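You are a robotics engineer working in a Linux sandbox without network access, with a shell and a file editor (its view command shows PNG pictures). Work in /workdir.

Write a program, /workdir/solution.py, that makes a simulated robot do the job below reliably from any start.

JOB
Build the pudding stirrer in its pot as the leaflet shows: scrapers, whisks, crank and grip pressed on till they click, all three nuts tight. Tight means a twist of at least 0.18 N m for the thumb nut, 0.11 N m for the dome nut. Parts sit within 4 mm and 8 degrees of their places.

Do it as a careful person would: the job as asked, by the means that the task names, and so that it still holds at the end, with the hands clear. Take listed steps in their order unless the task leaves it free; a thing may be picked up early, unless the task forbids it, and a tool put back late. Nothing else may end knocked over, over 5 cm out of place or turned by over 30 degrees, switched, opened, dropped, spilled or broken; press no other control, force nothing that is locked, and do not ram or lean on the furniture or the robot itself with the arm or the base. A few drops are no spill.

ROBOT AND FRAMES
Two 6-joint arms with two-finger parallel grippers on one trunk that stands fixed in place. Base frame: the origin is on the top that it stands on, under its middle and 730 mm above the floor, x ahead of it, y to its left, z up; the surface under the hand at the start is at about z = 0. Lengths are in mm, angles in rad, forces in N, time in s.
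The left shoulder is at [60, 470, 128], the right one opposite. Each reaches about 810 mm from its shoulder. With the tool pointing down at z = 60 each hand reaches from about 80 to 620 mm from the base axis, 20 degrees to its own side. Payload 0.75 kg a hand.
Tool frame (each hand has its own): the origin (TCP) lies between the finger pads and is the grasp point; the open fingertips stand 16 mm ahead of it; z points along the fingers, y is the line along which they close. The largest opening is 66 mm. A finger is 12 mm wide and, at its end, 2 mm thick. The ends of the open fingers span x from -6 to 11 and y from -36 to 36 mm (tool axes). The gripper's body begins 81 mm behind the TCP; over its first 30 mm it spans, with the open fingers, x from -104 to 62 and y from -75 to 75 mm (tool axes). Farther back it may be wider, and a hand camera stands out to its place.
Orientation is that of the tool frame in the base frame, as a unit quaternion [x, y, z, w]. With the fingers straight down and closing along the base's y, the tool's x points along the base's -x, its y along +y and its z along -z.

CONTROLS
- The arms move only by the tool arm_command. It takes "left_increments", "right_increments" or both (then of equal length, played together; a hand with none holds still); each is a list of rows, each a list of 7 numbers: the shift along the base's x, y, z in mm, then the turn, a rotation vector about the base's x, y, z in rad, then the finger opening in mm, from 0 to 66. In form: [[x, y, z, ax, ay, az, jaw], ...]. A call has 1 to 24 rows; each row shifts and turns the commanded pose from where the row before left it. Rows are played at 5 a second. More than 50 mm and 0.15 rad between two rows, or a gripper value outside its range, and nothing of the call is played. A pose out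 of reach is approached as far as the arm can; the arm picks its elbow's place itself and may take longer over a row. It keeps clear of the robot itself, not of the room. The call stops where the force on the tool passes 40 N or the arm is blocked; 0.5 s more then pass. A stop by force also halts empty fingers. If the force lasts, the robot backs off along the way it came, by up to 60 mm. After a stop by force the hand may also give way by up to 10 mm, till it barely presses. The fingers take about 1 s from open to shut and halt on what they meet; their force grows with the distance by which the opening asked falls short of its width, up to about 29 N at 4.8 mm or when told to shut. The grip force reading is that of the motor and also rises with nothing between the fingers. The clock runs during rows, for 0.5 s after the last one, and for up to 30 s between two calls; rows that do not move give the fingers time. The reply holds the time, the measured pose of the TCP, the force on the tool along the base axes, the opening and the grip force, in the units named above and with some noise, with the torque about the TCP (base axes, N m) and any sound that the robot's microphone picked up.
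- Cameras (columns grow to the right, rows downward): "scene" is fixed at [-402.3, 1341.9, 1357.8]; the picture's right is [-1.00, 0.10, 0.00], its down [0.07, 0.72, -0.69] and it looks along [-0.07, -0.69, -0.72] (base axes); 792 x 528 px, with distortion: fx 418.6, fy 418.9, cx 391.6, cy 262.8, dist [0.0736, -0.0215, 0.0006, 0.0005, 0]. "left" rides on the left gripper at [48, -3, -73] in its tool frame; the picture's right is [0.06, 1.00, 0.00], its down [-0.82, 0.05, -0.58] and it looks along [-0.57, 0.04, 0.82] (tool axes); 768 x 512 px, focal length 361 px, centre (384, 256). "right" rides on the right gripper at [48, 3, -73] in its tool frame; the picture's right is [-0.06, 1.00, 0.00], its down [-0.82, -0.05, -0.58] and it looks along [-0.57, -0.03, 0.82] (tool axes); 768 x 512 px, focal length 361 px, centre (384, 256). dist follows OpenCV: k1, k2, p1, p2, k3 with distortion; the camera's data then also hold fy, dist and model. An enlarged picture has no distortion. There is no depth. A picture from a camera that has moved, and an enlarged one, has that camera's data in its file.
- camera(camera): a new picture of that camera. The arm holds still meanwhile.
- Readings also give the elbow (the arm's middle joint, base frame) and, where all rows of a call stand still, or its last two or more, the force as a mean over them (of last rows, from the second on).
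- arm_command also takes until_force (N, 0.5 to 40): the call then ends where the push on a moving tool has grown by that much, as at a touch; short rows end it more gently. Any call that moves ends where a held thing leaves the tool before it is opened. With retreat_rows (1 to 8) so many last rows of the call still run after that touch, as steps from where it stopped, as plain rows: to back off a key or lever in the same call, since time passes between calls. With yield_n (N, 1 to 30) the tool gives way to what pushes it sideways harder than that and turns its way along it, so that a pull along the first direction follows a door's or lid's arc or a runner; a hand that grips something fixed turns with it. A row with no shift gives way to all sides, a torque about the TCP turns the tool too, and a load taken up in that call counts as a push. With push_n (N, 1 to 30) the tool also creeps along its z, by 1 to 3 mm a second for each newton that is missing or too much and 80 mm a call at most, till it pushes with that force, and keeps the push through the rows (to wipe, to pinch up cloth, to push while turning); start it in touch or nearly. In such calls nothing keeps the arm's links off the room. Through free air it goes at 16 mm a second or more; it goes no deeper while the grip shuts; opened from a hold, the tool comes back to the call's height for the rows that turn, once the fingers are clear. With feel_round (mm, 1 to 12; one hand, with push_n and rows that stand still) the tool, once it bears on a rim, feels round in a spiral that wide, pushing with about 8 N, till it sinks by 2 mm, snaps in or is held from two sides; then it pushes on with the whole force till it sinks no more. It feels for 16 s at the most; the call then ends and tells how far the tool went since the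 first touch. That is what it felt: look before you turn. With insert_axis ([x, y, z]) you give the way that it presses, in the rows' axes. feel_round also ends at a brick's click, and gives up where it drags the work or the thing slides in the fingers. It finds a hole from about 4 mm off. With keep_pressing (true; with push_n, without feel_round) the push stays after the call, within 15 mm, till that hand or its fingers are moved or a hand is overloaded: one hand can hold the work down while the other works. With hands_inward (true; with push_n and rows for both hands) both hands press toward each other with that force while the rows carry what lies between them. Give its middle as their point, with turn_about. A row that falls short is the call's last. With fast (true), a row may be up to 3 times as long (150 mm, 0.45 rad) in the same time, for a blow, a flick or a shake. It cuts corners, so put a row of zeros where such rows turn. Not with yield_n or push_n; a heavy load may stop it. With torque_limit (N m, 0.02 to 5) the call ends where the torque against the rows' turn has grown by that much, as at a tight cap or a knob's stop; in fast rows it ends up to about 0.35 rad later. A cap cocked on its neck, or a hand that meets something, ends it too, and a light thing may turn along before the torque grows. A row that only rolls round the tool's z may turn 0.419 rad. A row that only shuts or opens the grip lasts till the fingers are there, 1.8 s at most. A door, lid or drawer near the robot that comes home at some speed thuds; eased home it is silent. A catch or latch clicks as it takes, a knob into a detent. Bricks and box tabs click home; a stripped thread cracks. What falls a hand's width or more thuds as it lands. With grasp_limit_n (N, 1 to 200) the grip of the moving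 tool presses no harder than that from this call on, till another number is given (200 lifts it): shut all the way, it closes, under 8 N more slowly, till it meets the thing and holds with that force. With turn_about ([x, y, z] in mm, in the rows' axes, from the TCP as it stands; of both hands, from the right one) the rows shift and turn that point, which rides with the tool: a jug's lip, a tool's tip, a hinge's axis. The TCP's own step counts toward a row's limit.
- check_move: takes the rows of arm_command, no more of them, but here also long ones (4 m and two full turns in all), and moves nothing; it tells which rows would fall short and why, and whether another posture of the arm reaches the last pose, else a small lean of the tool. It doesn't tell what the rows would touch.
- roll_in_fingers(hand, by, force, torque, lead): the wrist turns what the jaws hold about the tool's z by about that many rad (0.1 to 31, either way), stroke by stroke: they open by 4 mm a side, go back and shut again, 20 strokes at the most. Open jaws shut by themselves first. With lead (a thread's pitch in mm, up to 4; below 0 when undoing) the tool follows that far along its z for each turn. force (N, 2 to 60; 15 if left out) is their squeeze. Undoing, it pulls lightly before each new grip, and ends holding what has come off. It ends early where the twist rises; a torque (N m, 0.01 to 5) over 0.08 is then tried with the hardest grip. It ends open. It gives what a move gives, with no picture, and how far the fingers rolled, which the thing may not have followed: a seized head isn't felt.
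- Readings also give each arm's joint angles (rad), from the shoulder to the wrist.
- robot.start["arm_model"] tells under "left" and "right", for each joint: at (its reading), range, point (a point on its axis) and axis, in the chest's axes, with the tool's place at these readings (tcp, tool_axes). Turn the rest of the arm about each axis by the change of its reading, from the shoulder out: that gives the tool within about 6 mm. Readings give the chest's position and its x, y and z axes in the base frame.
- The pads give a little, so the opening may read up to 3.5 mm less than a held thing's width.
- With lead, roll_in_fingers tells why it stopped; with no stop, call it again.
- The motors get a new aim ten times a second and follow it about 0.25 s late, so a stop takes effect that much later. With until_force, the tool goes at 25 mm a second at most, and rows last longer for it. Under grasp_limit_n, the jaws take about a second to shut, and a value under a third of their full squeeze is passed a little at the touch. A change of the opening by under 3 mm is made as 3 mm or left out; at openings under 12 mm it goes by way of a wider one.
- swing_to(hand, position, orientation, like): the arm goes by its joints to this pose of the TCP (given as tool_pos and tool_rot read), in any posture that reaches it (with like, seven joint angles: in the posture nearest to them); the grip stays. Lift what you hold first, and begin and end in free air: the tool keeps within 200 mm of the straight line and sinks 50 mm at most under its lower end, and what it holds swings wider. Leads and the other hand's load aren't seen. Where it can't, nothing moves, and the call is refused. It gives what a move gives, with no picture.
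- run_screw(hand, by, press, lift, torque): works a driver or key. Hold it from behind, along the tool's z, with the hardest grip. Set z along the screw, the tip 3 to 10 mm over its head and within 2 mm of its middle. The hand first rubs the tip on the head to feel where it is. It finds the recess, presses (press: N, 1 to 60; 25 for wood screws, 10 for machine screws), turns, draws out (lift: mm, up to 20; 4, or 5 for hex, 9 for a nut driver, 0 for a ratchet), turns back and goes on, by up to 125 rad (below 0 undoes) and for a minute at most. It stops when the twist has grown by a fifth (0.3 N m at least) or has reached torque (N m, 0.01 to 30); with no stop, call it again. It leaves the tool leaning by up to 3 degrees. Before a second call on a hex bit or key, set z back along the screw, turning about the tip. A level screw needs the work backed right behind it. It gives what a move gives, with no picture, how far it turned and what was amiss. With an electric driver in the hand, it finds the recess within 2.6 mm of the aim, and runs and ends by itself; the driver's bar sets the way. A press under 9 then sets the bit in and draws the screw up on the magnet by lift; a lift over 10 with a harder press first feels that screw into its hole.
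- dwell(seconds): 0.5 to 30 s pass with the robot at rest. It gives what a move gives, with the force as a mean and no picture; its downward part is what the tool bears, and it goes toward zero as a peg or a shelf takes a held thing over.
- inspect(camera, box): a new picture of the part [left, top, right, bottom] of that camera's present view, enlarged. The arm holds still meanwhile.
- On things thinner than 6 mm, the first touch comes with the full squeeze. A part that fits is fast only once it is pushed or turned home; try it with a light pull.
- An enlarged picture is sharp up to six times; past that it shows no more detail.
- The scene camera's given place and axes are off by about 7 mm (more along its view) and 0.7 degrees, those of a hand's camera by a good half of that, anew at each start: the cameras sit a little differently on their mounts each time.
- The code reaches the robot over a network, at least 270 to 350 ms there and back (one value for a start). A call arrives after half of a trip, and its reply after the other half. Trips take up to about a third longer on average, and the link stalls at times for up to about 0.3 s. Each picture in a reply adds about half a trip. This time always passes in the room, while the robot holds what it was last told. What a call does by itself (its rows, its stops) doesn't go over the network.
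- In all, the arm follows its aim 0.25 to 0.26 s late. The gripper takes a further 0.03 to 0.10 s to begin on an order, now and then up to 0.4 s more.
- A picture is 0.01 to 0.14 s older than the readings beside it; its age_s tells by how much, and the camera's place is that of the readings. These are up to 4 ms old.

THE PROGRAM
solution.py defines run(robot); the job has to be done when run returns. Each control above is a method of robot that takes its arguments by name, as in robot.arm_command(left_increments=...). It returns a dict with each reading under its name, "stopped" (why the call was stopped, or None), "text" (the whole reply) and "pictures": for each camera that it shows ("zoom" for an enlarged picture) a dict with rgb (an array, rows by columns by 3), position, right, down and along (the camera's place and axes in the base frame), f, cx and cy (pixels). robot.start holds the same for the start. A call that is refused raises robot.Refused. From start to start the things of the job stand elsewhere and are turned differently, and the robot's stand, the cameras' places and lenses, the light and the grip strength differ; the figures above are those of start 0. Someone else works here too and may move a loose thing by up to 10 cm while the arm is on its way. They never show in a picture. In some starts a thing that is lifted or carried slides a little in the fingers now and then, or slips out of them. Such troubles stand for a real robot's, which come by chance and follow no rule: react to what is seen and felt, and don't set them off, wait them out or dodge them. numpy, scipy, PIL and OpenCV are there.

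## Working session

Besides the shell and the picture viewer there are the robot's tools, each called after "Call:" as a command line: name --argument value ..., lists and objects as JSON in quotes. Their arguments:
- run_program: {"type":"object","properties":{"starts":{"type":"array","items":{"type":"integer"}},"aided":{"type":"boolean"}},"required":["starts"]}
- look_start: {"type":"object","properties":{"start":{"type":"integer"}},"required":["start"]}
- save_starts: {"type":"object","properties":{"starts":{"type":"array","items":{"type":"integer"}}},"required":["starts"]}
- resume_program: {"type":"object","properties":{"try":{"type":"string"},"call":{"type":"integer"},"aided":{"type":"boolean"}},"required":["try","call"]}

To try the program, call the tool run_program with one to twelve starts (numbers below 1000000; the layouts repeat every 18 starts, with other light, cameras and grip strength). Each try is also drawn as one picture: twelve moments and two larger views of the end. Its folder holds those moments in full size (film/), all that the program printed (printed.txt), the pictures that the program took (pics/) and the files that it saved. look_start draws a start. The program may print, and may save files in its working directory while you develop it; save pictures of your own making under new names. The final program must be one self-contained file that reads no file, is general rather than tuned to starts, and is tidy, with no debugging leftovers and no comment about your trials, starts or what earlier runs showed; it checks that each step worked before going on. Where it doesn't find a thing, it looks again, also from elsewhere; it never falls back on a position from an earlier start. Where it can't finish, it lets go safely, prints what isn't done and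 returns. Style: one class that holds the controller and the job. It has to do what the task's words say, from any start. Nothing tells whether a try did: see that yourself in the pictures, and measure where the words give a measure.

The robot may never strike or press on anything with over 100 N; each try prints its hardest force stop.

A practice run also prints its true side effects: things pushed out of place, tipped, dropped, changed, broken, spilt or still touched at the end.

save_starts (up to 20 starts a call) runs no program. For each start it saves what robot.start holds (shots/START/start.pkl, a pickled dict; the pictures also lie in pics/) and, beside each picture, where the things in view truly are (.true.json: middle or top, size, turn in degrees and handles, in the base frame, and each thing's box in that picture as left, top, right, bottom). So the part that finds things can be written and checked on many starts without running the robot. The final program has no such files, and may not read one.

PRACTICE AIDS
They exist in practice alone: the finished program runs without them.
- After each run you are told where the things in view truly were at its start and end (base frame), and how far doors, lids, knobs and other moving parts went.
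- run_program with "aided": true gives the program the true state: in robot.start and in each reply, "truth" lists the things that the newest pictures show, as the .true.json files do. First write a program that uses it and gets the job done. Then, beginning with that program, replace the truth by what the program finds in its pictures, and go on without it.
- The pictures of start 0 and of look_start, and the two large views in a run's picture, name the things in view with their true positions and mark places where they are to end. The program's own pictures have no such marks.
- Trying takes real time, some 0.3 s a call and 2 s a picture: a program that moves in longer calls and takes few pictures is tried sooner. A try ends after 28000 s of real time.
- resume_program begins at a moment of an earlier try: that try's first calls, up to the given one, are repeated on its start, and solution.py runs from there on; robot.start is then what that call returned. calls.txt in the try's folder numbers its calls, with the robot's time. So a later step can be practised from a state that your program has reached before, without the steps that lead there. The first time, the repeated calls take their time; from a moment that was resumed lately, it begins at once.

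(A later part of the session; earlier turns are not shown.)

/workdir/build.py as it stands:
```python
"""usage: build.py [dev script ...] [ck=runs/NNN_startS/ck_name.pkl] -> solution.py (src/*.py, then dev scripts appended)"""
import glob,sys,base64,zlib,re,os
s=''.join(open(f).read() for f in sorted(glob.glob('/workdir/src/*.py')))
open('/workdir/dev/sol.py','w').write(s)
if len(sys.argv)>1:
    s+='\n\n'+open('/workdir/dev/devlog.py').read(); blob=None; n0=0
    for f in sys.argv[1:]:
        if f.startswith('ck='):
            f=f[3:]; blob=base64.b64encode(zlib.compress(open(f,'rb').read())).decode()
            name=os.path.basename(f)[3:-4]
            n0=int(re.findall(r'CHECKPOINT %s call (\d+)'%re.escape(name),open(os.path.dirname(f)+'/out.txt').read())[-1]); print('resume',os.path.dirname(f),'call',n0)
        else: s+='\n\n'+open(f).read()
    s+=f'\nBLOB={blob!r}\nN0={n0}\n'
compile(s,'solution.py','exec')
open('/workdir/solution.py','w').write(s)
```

View /workdir/pics/m1.png

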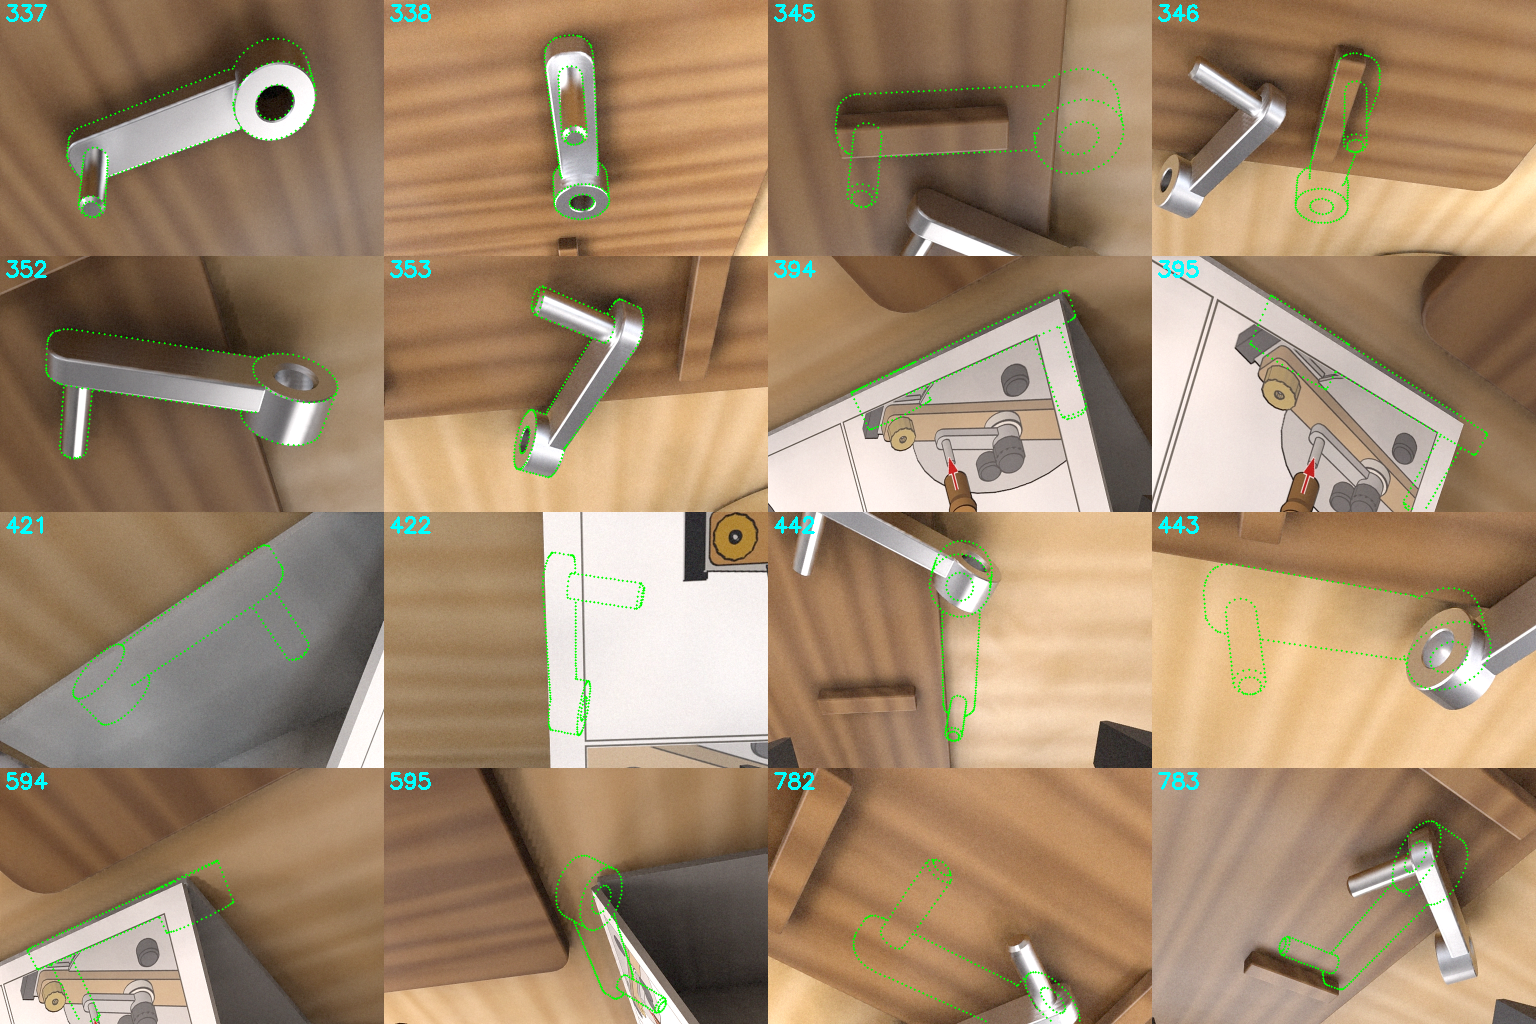

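```bash
cd /workdir; sed -n 580,596p runs/051_start1018/out.txt | cut -c1-200; python3 build.py dev/full.py ck=runs/051_start1018/ck_s12.pkl; cat dev/full.py; sed -n 1,145p src/50_controller.py
```

```text
[1212 2591s]     fit group [334, 335, 336] 0.47 at [206.5  -46.97   2.14] d [ 0.25  0.19 -0.13] r [-0.2 -0.1  3.5] tilt 0.5 yaw -91.6
[1212 2591s]     fit group [334, 335, 336] 0.35 at [206.43 -46.65   2.01] d [-0.06  0.27 -0.27] r [ 0.1 -0.4 -1.7] tilt 0.3 yaw -84.5
[1219 2608s]     fit crank [337, 338, 339] 0.80 at [ 292.31 -310.15   11.54] d [-0.2  -0.26 -0.16] r [ 1.2  3.5 -0.3] tilt 0.1 yaw -89.9
[1219 2608s]     close crank [337, 338, 339] 0.80 at [ 292.31 -310.15   11.54] d [-0.  0. -0.] col 0.61 tilt 0.1 yaw -89.9
[1220 2608s]   permits right T[ 292.3 -305.7  31.1] -> True  
[1220 2608s]   choose_grasp crank . -> (right,T[ 292.3 -305.7  31.1],44.00) lean 0 
[1222 2612s]     fit crank [340] 0.87 at [ 292.45 -310.11   11.43] d [ 0.11 -0.08 -0.3 ] r [ 0.4  0.1 -0.1] tilt 0.4 yaw -90.0
[1224 2616s]   settle right T[ 292.3 -305.7  31.1] [ 4.5  0.  11. ] -> 0.47  
[1225 2618s]   take_hold right crank -> None w 22.1 span 24.0 
[1227 2620s]     fit crank [341] 0.83 at [ 293.26 -309.71   37.65] d [ 0.09 -0.12  0.62] r [ 0.  -0.7 -0.1] tilt 0.7 yaw -89.7
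[1227 2620s]   fetch crank . -> (right,T[ 0.  0. 97.2]) lean 1 
[1228 2623s] TROUBLE the crank has slipped out of the fingers ['install', 'put_on', '<lambda>', 'slide_on', 'hover', 'arrive', 'travel', 'play', 'order']
[1231 2630s]   draw_back -> None  
[1237 2644s]     fit group [342, 343, 344] 0.47 at [206.46 -46.99   2.28] d [ 0.12 -0.47  0.09] r [ 0.2 -0.   0.3] tilt 0.8 yaw -90.6
[1237 2644s]     fit group [342, 343, 344] 0.48 at [206.34 -46.97   2.31] d [ 0.06 -0.43  0.11] r [0.2 0.  0.5] tilt 0.9 yaw -90.6
[1237 2644s]     fit group [342, 343, 344] 0.47 at [206.44 -47.02   1.92] d [-0.25 -0.16 -0.28] r [-0.1 -0.4 -1.9] tilt 0.4 yaw -88.9
[1237 2644s]     fit group [342, 343, 344] 0.43 at [206.67 -47.1    1.97] d [-0.15 -0.08 -0.23] r [-0.3 -0.5  3.2] tilt 0.3 yaw -92.0
resume runs/051_start1018 call 1206
def run(robot):
    run_steps(start(robot))
# ---------------------------------------------------------------- the controller and the job

ATTEMPTS = 8
THUMB_NUT_TWIST, DOME_NUT_TWIST = 0.18, 0.11


class Trouble(Exception):
    """A step did not work out."""


@dataclass(eq=False)
class Part:
    """A part as it was last seen; once it is put on, it has a base and a seat on that."""
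    kind: str
    place: np.ndarray
    base: object = None
    seat: np.ndarray = None
    done: bool = False


class StirrerBuilder:
    """Drives the robot and builds the stirrer."""

    def __init__(self, robot):
        self.robot = robot
        self.arms = {}
        for hand, side in zip(HANDS, (1, -1)):
            shoulder = pose(np.add(robot.start["arm_model"][hand]["point"][1], robot.start["chest position"]))
            self.arms[hand] = SimpleNamespace(side=side, shoulder=shoulder, base=shoulder, offset=np.zeros(6),
                                              bias=np.zeros(6), lead=np.zeros(6), axis=-Z, jaw=OPEN, held=None,
                                              parked=False)
        self.parts, self.grounds, self.fixtures, self.stands, self.failed_grasps = [], [], [], [], []
        self.random, self.clicked, self.mishaps = np.random.default_rng(0), False, 0
        self.take_readings(robot.start)
        for hand, arm in self.arms.items():
            arm.given_mount = inverse(read_tool(arm, arm.joints)) @ self.camera_pose(robot.start["pictures"][hand])
            arm.mount = arm.given_mount

    def note(self, text):
        print(f"{self.reply['clock']:6.0f} s  {text}")

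    # ------------------------------------------------------------ readings and pictures

    def take_readings(self, reply):
        """Keep a reply; the coarse joint angles are sharpened with the finer tool position."""
        self.reply = reply
        self.clicked |= any(line.startswith("heard") and ("snap" in line or "click" in line)
                            for line in reply["text"].splitlines())
        for hand, arm in self.arms.items():
            joints = np.delete(reply[hand + "_joint angles"], 2)
            tool = read_tool(arm, joints)
            told = pose(reply[hand + "_tool_pos"], Rotation.from_quat(reply[hand + "_tool_rot"]).as_matrix())
            weight = np.r_[[1 / 0.1] * 3, [1 / 0.001] * 3]
            gap = np.r_[told[:3, 3] - tool[:3, 3], rotation_between(tool, told)]
            system = np.vstack([jacobian(arm.side, joints) * weight[:, None], np.eye(6) / 0.0006])
            arm.joints = joints + np.linalg.lstsq(system, np.r_[gap * weight, np.zeros(6)], rcond=None)[0]
            arm.width = reply[hand + "_width"]
            arm.force = np.array(reply[hand + "_wrist_force"], float)

    def tool(self, hand):
        return true_tool(self.arms[hand], self.arms[hand].joints)

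    @staticmethod
    def camera_pose(picture):
        left, _, right = np.linalg.svd(np.c_[picture["right"], picture["down"], picture["along"]])
        return pose(picture["position"], left @ right)

    def photograph(self, hand, box=None):
        """A picture of a hand's camera, or an enlarged part of it, with its calibrated pose."""
        if box is None:
            picture = self.robot.camera(camera=hand)["pictures"][hand]
        else:
            picture = self.robot.inspect(camera=hand, box=[int(edge) for edge in box])["pictures"]["zoom"]
        arm, told = self.arms[hand], self.camera_pose(picture)
        tool = true_tool(arm, told_joints(arm, told, arm.joints))
        return SimpleNamespace(hand=hand, rgb=picture["rgb"], f=picture["f"], told=told, read=arm.joints, tool=tool,
                               centre=np.array([picture["cx"], picture["cy"]]) - 0.5, pose=tool @ arm.mount,
                               fingers=[(fingers(round(each.width)), tool if each is arm else self.tool(name))
                                        for name, each in self.arms.items()])

    # ------------------------------------------------------------ motion

    def distance(self, hand, point):
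        """How far a point is from an arm's foot, seen from above."""
        return norm(point[:2] - self.arms[hand].base[:2, 3])

    def reaches(self, hand, *tools):
        return all(joints_for(self.arms[hand], tool) is not None for tool in tools)

    def permits(self, hand, tool):
        """Whether the robot, which keeps its hands well off its own body, would let a hand go to a pose."""
        arm = self.arms[hand]
        goal = pose(4 * unit((arm.base - tool)[:3, 3] * (1, 1, 0))) @ read_tool(arm, self.posture(hand, tool))
        stops = [read_tool(arm, arm.joints + arm.lead), shift(z=80) @ goal, goal]
        rows = [np.r_[(end - start)[:3, 3], rotation_between(start, end), OPEN].tolist()
                for start, end in zip(stops, stops[1:])]
        return "no clear posture" not in self.robot.check_move(**{hand + "_increments": rows})["text"]

    def posture(self, hand, tool):
        joints = joints_for(self.arms[hand], tool)
        if joints is None:
            raise Trouble(f"the {hand} hand cannot reach {np.round(tool[:3, 3])}")
        return joints

    def straight_path(self, hand, goal, step, start=None):
        """Joint angles along a straight line to a tool pose, one set for each row."""
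        arm, end = self.arms[hand], self.posture(hand, goal)
        start = arm.joints if start is None else start
        origin = true_tool(arm, start)[:3, 3]
        count = int(np.ceil(max(norm(goal[:3, 3] - origin) / step, np.abs(end - start).max() / 0.12, 0.01)))
        path = []
        for share in np.arange(1, count + 1) / count:
            swung = start + share * (end - start)
            between = pose(origin + share * (goal[:3, 3] - origin), true_tool(arm, swung)[:3, :3])
            joints = solve_chain(arm.side, inverse(arm.base) @ between)
            path.append(swung if joints is None else swung + wrap(joints - arm.offset - swung))
        return path

    def order(self, hand, rows, **options):
        """Send rows to an arm, keep track of the axis that they command, and notice a knock or a lost part."""
        arm = self.arms[hand]
        for first in range(0, len(rows), 24):
            batch = [[*np.array(row, float).tolist(), float(arm.jaw)] for row in rows[first:first + 24]]
            self.take_readings(self.robot.arm_command(**{hand + "_increments": batch}, **options))
            stopped, read = self.reply["stopped"] or "", read_tool(arm, arm.joints)[:3, 2]
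            last = re.search(r"row (\d+)", stopped)
            for row in batch[:int(last[1]) - 1] if last else batch:
                arm.axis = apply(turn(row[3:6]), arm.axis)
            if "measured one" in stopped or angle_between(arm.axis, read) > 0.08:
                arm.axis = read
            if stopped:
                arm.lead = np.zeros(6)
            if arm.held and (arm.width < 3 or "left the tool" in stopped):
                part, arm.held = arm.held, None
                part.place = self.tool(hand) @ arm.hold
                part.place = shift(z=-afloat(part.kind, part.place, self.supports)) @ part.place
                raise Trouble(f"the {part.kind} has slipped out of the fingers")
            if stopped and not options:
                raise Trouble(stopped)
            if stopped:
                return False
        return True

    def play(self, hand, path, rest=0, relax=False, **options):
        """Run a joint path. Each joint's command leads by its friction band, so that it follows at once."""
```

Call:
resume_program --try "051_start1018" --call 1231 --aided true

```text
start 1018: the program ran to its end; ended at 3603 s after 452 calls; force stops 0; side effects: none; picture: runs/052_start1018/film.png
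truly, at the start (base frame, mm): stirring pot middle [365.0, -35.0, 52.0], turned -90.0 degrees; stirrer paddle middle [435.0, 240.0, 71.0], turned -45.0 degrees; half lid middle [420.0, -324.0, 22.0], turned 0.0 degrees; half lid middle [420.0, -422.0, 22.0], turned 0.0 degrees; wooden bridge middle [365.0, -240.0, 24.0], turned 0.0 degrees; shaft bush middle [216.0, -454.0, 21.0], turned 47.0 degrees; pot scraper middle [168.0, 180.0, 7.0], turned -149.0 degrees; whisk cage middle [281.0, 281.0, 27.0], turned -144.0 degrees; thumb nut middle [330.0, 180.0, 17.0], turned -90.0 degrees; pot scraper middle [256.0, 409.0, 13.0], turned 16.0 degrees; whisk cage middle [200.0, 408.0, 17.0], turned 179.0 degrees; thumb nut middle [276.0, 215.0, 17.0], turned 69.0 degrees; stirrer crank middle [295.0, -338.0, 27.0], turned -90.0 degrees; dome nut middle [173.0, -262.0, 10.0], turned -117.0 degrees; wooden grip middle [346.0, -528.0, 12.0], turned 168.0 degrees; bridge board middle [365.0, -340.0, 9.0], turned -90.0 degrees
truly, at the end (base frame, mm): stirring pot middle [210.0, -47.0, 52.0], turned -91.0 degrees; stirrer paddle middle [212.0, -47.0, 66.0], turned -91.0 degrees; half lid middle [261.0, -50.0, 86.0], turned -91.0 degrees; half lid middle [156.0, -49.0, 86.0], turned 92.0 degrees; wooden bridge middle [211.0, -47.0, 86.0], turned 89.0 degrees; shaft bush middle [212.0, -47.0, 92.0], turned 141.0 degrees; thumb nut middle [208.0, -151.0, 99.0], turned 13.0 degrees; stirrer crank middle [212.0, -75.0, 119.0], turned -90.0 degrees; dome nut middle [212.0, -47.0, 127.0], turned 17.0 degrees; wooden grip middle [213.0, -106.0, 132.0], turned -110.0 degrees; bridge board middle [365.0, -340.0, 9.0], turned -90.0 degrees; paddle board middle [365.0, 260.0,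 5.0], turned -90.0 degrees
```

```bash
cd /workdir; grep -v "fit group\|settle\|roll\|wind" runs/052_start1018/out.txt | cut -c1-190 | head -90
```

```text
[1206 2630s] CHECKPOINT s12 call 1206
[1206 2630s] === STEP 12 crank
[1219 2658s]     fit crank [3, 4, 5] 0.10 at [ 292.09 -308.75   12.17] d [0.54 1.99 1.77] r [-1.6  5.   0.7] tilt 3.2 yaw -88.9
[1219 2658s]     close crank [3, 4, 5] 0.11 at [ 261.05 -334.93   23.09] d [  0.19  -1.01 -12.63] col 0.01 tilt 161.2 yaw -5.9
[1231 2699s]     fit crank [9, 10, 11] 0.66 at [ 356.34 -185.06   18.96] d [ 0.71  1.15 -2.06] r [ 1.6 -3.8 -0.4] tilt 89.7 yaw -120.3
[1231 2699s]     close crank [9, 10, 11] 0.66 at [ 356.34 -185.06   18.97] d [-0.    0.    0.01] col 0.72 tilt 89.7 yaw -120.3
[1231 2699s]   search crank -> None  19s
[1232 2699s]   permits right T[ 341.3 -218.5  30.7] -> True  
[1232 2699s]   choose_grasp crank . -> (right,T[ 341.3 -218.5  30.7],27.80) lean 0 
[1234 2709s]     fit crank [12] 0.68 at [ 356.03 -184.93   18.72] d [-0.24  0.13 -0.27] r [ 0.  -0.3  0.1] tilt 89.5 yaw -120.2
[1237 2714s]   take_hold right crank -> None w 7.0 span 7.8 
[1239 2716s]     fit crank [13] 0.74 at [ 356.05 -186.47   51.72] d [-0.19 -0.03 -0.03] r [ 0.1 -0.1 -0.2] tilt 89.6 yaw -120.2
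[1239 2716s]     fit crank [13] 0.73 at [ 356.07 -186.46   51.71] d [-0.02 -0.02  0.02] r [ 0.1 -0.1  0. ] tilt 89.4 yaw -120.2
[1239 2716s]     fit crank [13] 0.74 at [ 356.06 -186.46   51.72] d [-0.21 -0.04 -0.01] r [ 0.2 -0.2 -0.2] tilt 89.5 yaw -120.2
[1239 2716s]   plan_hand_over right . -> (T[360.  0. 190.],T[-0.7 0. 19.4],42)  
[1241 2721s]     fit crank [14] 0.71 at [348.38  37.65 174.06] d [-0.19 -0.39  0.46] r [ 0.1 -0.5  0.1] tilt 22.0 yaw -55.8
[1241 2721s]     fit crank [14] 0.69 at [348.37  37.78 174.1 ] d [-0.13 -0.08  0.2 ] r [ 0.1 -0.4 -0. ] tilt 22.0 yaw -55.5
[1241 2721s]     fit crank [14] 0.68 at [348.33  37.72 174.08] d [-0.29 -0.43  0.62] r [ 0.  -0.7  0.1] tilt 22.1 yaw -55.6
[1244 2725s]     fit crank [15, 16] 0.71 at [348.28  38.   174.41] d [ 0.23  0.48 -0.56] r [-0.7  1.1  0.2] tilt 22.6 yaw -56.5
[1244 2725s]     fit crank [15, 16] 0.72 at [348.26  37.98 174.4 ] d [ 0.01  0.02 -0.02] r [-0.1  0.   0. ] tilt 22.7 yaw -56.6
[1244 2725s]     fit crank [15, 16] 0.71 at [348.28  38.   174.41] d [ 0.23  0.48 -0.57] r [-0.7  1.1  0.2] tilt 22.6 yaw -56.5
[1247 2730s]   take_hold left crank -> None w 22.1 span 24.0 
[1251 2734s]     fit crank [17, 18] 0.77 at [347.99  38.65 173.53] d [ 0.25  0.32 -0.5 ] r [-0.2  0.1 -0.1] tilt 22.9 yaw -56.5
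[1251 2734s]     fit crank [17, 18] 0.77 at [348.    38.67 173.54] d [ 0.    0.01 -0.01] r [-0.  0.  0.] tilt 22.9 yaw -56.5
[1251 2734s]     fit crank [17, 18] 0.77 at [347.99  38.65 173.53] d [ 0.25  0.32 -0.5 ] r [-0.2  0.1 -0.1] tilt 22.9 yaw -56.5
[1252 2741s]   fetch crank . -> (left,T[ 0.  0. 97.2]) lean 26 24s
[1255 2743s]     fit crank [20] 0.84 at [203.52 -47.75 151.56] d [ 0.29 -0.16 -0.01] r [-0.5  0.1  0.3] tilt 0.4 yaw -92.3
[1255 2743s]     fit crank [20] 0.84 at [203.52 -47.71 151.59] d [ 0.02 -0.01 -0.03] r [-0.  0.  0.] tilt 0.3 yaw -92.3
[1255 2743s]     fit crank [20] 0.84 at [203.5  -47.78 151.55] d [ 0.27 -0.16  0.01] r [-0.5  0.1  0.3] tilt 0.4 yaw -92.3
[1260 2752s]     fit crank [21] 0.82 at [206.83 -47.95 131.44] d [ 0.01 -0.01  0.02] r [ 0.   0.  -0.1] tilt 0.6 yaw -90.9
[1260 2752s]     fit crank [21] 0.82 at [206.83 -47.94 131.45] d [ 0.01  0.   -0.01] r [ 0.  0. -0.] tilt 0.6 yaw -90.9
[1260 2752s]     fit crank [21] 0.82 at [206.83 -47.94 131.45] d [ 0.01 -0.01  0.02] r [ 0.   0.  -0.1] tilt 0.6 yaw -90.9
[1260 2752s]     fit crank [21] 0.82 at [206.86 -47.95 131.45] d [-0. -0.  0.] r [-0.  0. -0.] tilt 0.6 yaw -90.9
[1263 2759s]   lower left T[207.3 -47.9 103.3] -> 2.02 [-0.16 -0.38  2.02] ['stopped in row 2 (left hand): the force on the tool changed by as much as w'] 
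[1273 2783s]     fit crank [22, 23, 24] 0.78 at [206.77 -48.09 104.95] d [-0.41  0.27 -0.26] r [-0.2 -0.2  0.1] tilt 0.2 yaw -91.2
[1273 2783s]   sits_right crank T[207.3 -47.9 103.3] 5.00 -> True [ 0.16 -0.58  1.68] 
[1279 2795s]     fit crank [25, 26, 27] 0.77 at [206.7  -48.18 104.93] d [-0.07 -0.09 -0.02] r [-0. -0. -0.] tilt 0.2 yaw -91.3
[1281 2800s]     fit crank [28] 0.80 at [207.   -48.16 105.1 ] d [0.24 0.07 0.23] r [-0.1  0.1 -0.2] tilt 0.3 yaw -91.4
[1295 2821s]   push right True [([-1.0, -3.0, 0.0], [-0.0, -1.2, 0.0]), ([-2.0, -4.0, 2.0], [-0.1, -1.5, -0.2]), ([-1.0, -2.0, 5.0], [-0.1, -1.5, -0.3]), ([-1.0, -4.0, 8.0], [-0.1, -1.6, -0.
[1297 2824s]   press_home crank -> None  
[1297 2824s] done 124s real, cpu 29
[1297 2824s] CHECKPOINT s13 call 1297
[1297 2824s] === STEP 13 dome nut
[1303 2836s]     fit crank [29, 30, 31] 0.77 at [206.53 -48.27 103.78] d [-0.13 -0.09 -1.15] r [-0.  -0.1  0.1] tilt 0.2 yaw -91.1
[1310 2854s]     fit dome nut [32, 33, 34] 0.65 at [ 170.42 -262.54   21.77] d [ 0.05 -0.03  0.09] r [-0.2  1.4  8.9] tilt 179.2 yaw -161.9
[1310 2854s]     close dome nut [32, 33, 34] 0.66 at [ 170.37 -262.53   21.67] d [ 0.02  0.04 -0.1 ] col 0.99 tilt 179.5 yaw 11.4
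[1311 2854s]   permits right T[ 172.9 -258.8  28.7] -> True  
[1311 2854s]   choose_grasp dome nut . -> (right,T[ 172.9 -258.8  28.7],45.60) lean 0 
[1313 2863s]     fit dome nut [35] 0.64 at [ 170.48 -262.33   20.78] d [ 0.15  0.05 -0.9 ] r [-0.8 -0.2  0. ] tilt 179.1 yaw 11.4
[1317 2870s]   take_hold right dome nut -> None w 24.6 span 25.6 
[1319 2872s]     fit dome nut [36] 0.64 at [ 170.26 -262.06   47.04] d [-0.01 -0.16  0.15] r [-0.2  0.4  0.3] tilt 179.3 yaw 11.2
[1319 2872s]     fit dome nut [36] 0.65 at [ 170.28 -262.01   47.04] d [ 0.04 -0.   -0.  ] r [0.1 0.6 0.3] tilt 178.8 yaw 10.9
[1319 2872s]     fit dome nut [36] 0.65 at [ 170.24 -262.04   47.12] d [ 0.1  -0.18  0.06] r [0.  1.1 0.3] tilt 178.8 yaw 11.2
[1319 2872s]   plan_hand_over right . -> (T[360.  0. 190.],T[-1.5 -1.5 18.3],44)  
[1322 2880s]     fit dome nut [37] 0.61 at [358.1   10.28 178.65] d [0.06 0.04 0.33] r [-0.3  0.2  0.4] tilt 94.9 yaw -0.7
[1322 2880s]     fit dome nut [37] 0.62 at [358.09  10.13 178.57] d [ 0.11  0.   -0.14] r [-0.4  0.3  0.5] tilt 94.7 yaw -0.2
[1322 2880s]     fit dome nut [37] 0.62 at [358.12  10.23 178.67] d [0.1  0.03 0.28] r [-0.2  0.5  0.4] tilt 95.1 yaw -0.5
[1326 2888s]     fit dome nut [38, 39] 0.68 at [358.43  10.56 179.19] d [-0.26  0.17  0.12] r [ 0.7 -0.1 -0.6] tilt 95.1 yaw -0.7
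[1326 2888s]     fit dome nut [38, 39] 0.69 at [358.42  10.57 179.27] d [-0.01  0.03  0.01] r [ 0.3  0.1 -0.4] tilt 95.4 yaw -0.8
[1326 2888s]     fit dome nut [38, 39] 0.67 at [358.36  10.58 179.17] d [-0.26  0.17  0.14] r [ 0.8 -0.6 -0.5] tilt 95.0 yaw -1.1
[1331 2898s]   take_hold left dome nut -> None w 24.7 span 25.6 
[1335 2901s]     fit dome nut [40, 41] 0.63 at [358.7   10.45 177.51] d [-0.68  0.01  0.33] r [-0.1 -0.1  0.3] tilt 94.9 yaw -1.0
[1335 2901s]     fit dome nut [40, 41] 0.63 at [358.69  10.44 177.5 ] d [0.01 0.   0.01] r [-0.  -0.1  0.1] tilt 94.9 yaw -0.9
[1335 2901s]     fit dome nut [40, 41] 0.63 at [358.69  10.45 177.51] d [-0.68  0.01  0.33] r [-0.1 -0.2  0.3] tilt 94.8 yaw -0.9
[1336 2907s]   fetch dome nut . -> (left,T[ 0.  0. 13.3]) lean 11 
[1339 2916s]     fit crank [42] 0.67 at [206.63 -47.58 103.7 ] d [ 0.07  0.59 -0.24] r [ 0.3 -0.1  0. ] tilt 0.3 yaw -91.1
[1340 2916s]     fit dome nut [43] 0.67 at [208.58 -47.87 155.97] d [-0.09  0.17  0.33] r [-0.6 -0.1  1.2] tilt 2.7 yaw -116.2
[1340 2916s]     fit dome nut [43] 0.69 at [208.63 -47.89 155.95] d [-0.01  0.01  0.02] r [-0.1 -0.1  0.3] tilt 2.6 yaw -116.4
[1340 2916s]     fit dome nut [43] 0.67 at [208.59 -47.89 155.97] d [-0.1   0.17  0.33] r [-0.6 -0.2  1.1] tilt 2.6 yaw -116.1
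[1350 2934s]     fit dome nut [44] 0.67 at [207.94 -48.28 132.2 ] d [-0.04 -0.03  0.08] r [ 0.1 -0.1 -0.3] tilt 0.3 yaw -113.3
[1350 2934s]     fit dome nut [44] 0.67 at [207.88 -48.31 132.21] d [ 0.   -0.03 -0.01] r [ 0.1 -0.1 -0.2] tilt 0.4 yaw -113.1
[1350 2934s]     fit dome nut [44] 0.67 at [207.93 -48.3  132.19] d [-0.05 -0.03  0.1 ] r [ 0.1 -0.1 -0.3] tilt 0.3 yaw -113.2
[1350 2934s]     fit dome nut [44] 0.69 at [207.97 -48.2  132.28] d [-0. -0.  0.] r [ 0. -0. -0.] tilt 0.2 yaw -113.5
[1352 2938s]   lower left T[206.6 -48.3 117.1] -> 8.03 [0.76 0.84 8.03] ['stopped in row 3 (left hand): the force on the tool changed by as much as w'] 
[1362 2963s]     fit dome nut [45, 46, 47] 0.71 at [206.7  -46.4  125.52] d [-0.65  1.08  0.4 ] r [-0.3 -0.1 -7.4] tilt 0.1 yaw -121.2
[1368 2975s]     fit crank [48, 49, 50] 0.78 at [206.69 -46.46 103.72] d [-0.22  1.82 -0.06] r [ 0.  -0.1 -0.7] tilt 0.1 yaw -91.9
[1368 2975s]   sits_right dome nut T[206.7 -46.5 117. ] 12.00 -> True [-0.05 -0.04  8.49] 
[1380 2998s]     fit dome nut [54, 55, 56] 0.73 at [206.65 -46.31 125.51] d [-0.04  0.07  0.19] r [ 0.1 -0.1 -9.8] tilt 0.0 yaw -124.2
[1395 3030s]     fit dome nut [58] 0.78 at [206.59 -46.94 125.28] d [-0.07 -0.65 -0.23] r [ 0.1 -0.1  0. ] tilt 0.1 yaw 0.0
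[1407 3052s]     fit dome nut [59] 0.70 at [206.09 -46.66 124.81] d [-0.48  0.29 -0.47] r [-0.1  0.1  0. ] tilt 0.1 yaw 0.0
[1419 3079s]     fit dome nut [60] 0.69 at [208.04 -47.06 123.84] d [ 1.97 -0.39 -0.97] r [-0.   0.1  0. ] tilt 0.1 yaw 0.0
[1428 3101s]     fit dome nut [61] 0.71 at [208.38 -46.19 123.18] d [ 0.37  0.88 -0.65] r [-0.   0.1 -0. ] tilt 0.1 yaw -0.0
[1435 3118s]     fit dome nut [62] 0.70 at [208.2 -46.6 122.2] d [-0.15 -0.38 -0.99] r [-0.2  0.1 -0. ] tilt 0.3 yaw -0.0
[1447 3147s]     fit dome nut [63] 0.68 at [207.39 -46.35 120.92] d [-0.8   0.26 -1.28] r [-0.1  0.1 -0. ] tilt 0.1 yaw -0.0
[1458 3171s]     fit dome nut [64] 0.68 at [208.56 -46.57 119.9 ] d [ 1.18 -0.19 -1.02] r [-0.1  0.1  0. ] tilt 0.1 yaw -0.0
[1470 3198s]     fit dome nut [65] 0.66 at [208.66 -46.62 119.07] d [ 0.12 -0.03 -0.83] r [-0.1  0.1  0. ] tilt 0.2 yaw -0.0
[1477 3220s]     fit dome nut [66] 0.70 at [208.74 -45.93 118.24] d [ 0.09  0.69 -0.82] r [-0.  0.  0.] tilt 0.0 yaw 0.0
[1498 3246s]   pull_tight left dome nut 0.11 -> True  
[1504 3259s] done 364s real, cpu 41
[1504 3259s] CHECKPOINT s14 call 1504
```

```bash
cd /workdir; python3 build.py; python3 dev/lint.py; python3 build.py dev/full.py; df -h /workdir | tail -1; du -sh runs; cat dev/sumrun.sh
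```

```text
attrs never read []
undefined []
long [] 2351 lines
/dev/vda        252G   16G   66G  19% /
14G	runs
#!/bin/bash
for r in "$@"; do echo "## $r"; grep -E "TROUBLE|=== STEP|^\[.*done|search|Trouble|Error" $r/out.txt | awk '/=== STEP/{printf "%s%s:%s ", "", $5,$6; s=$1; next} /done .*real/{sub(/\[/,"",$1); sub(/\[/,"",s); printf "(%d) ", $1-s; next} {printf "\n   %s\n", substr($0,1,230)}'; echo; done
```

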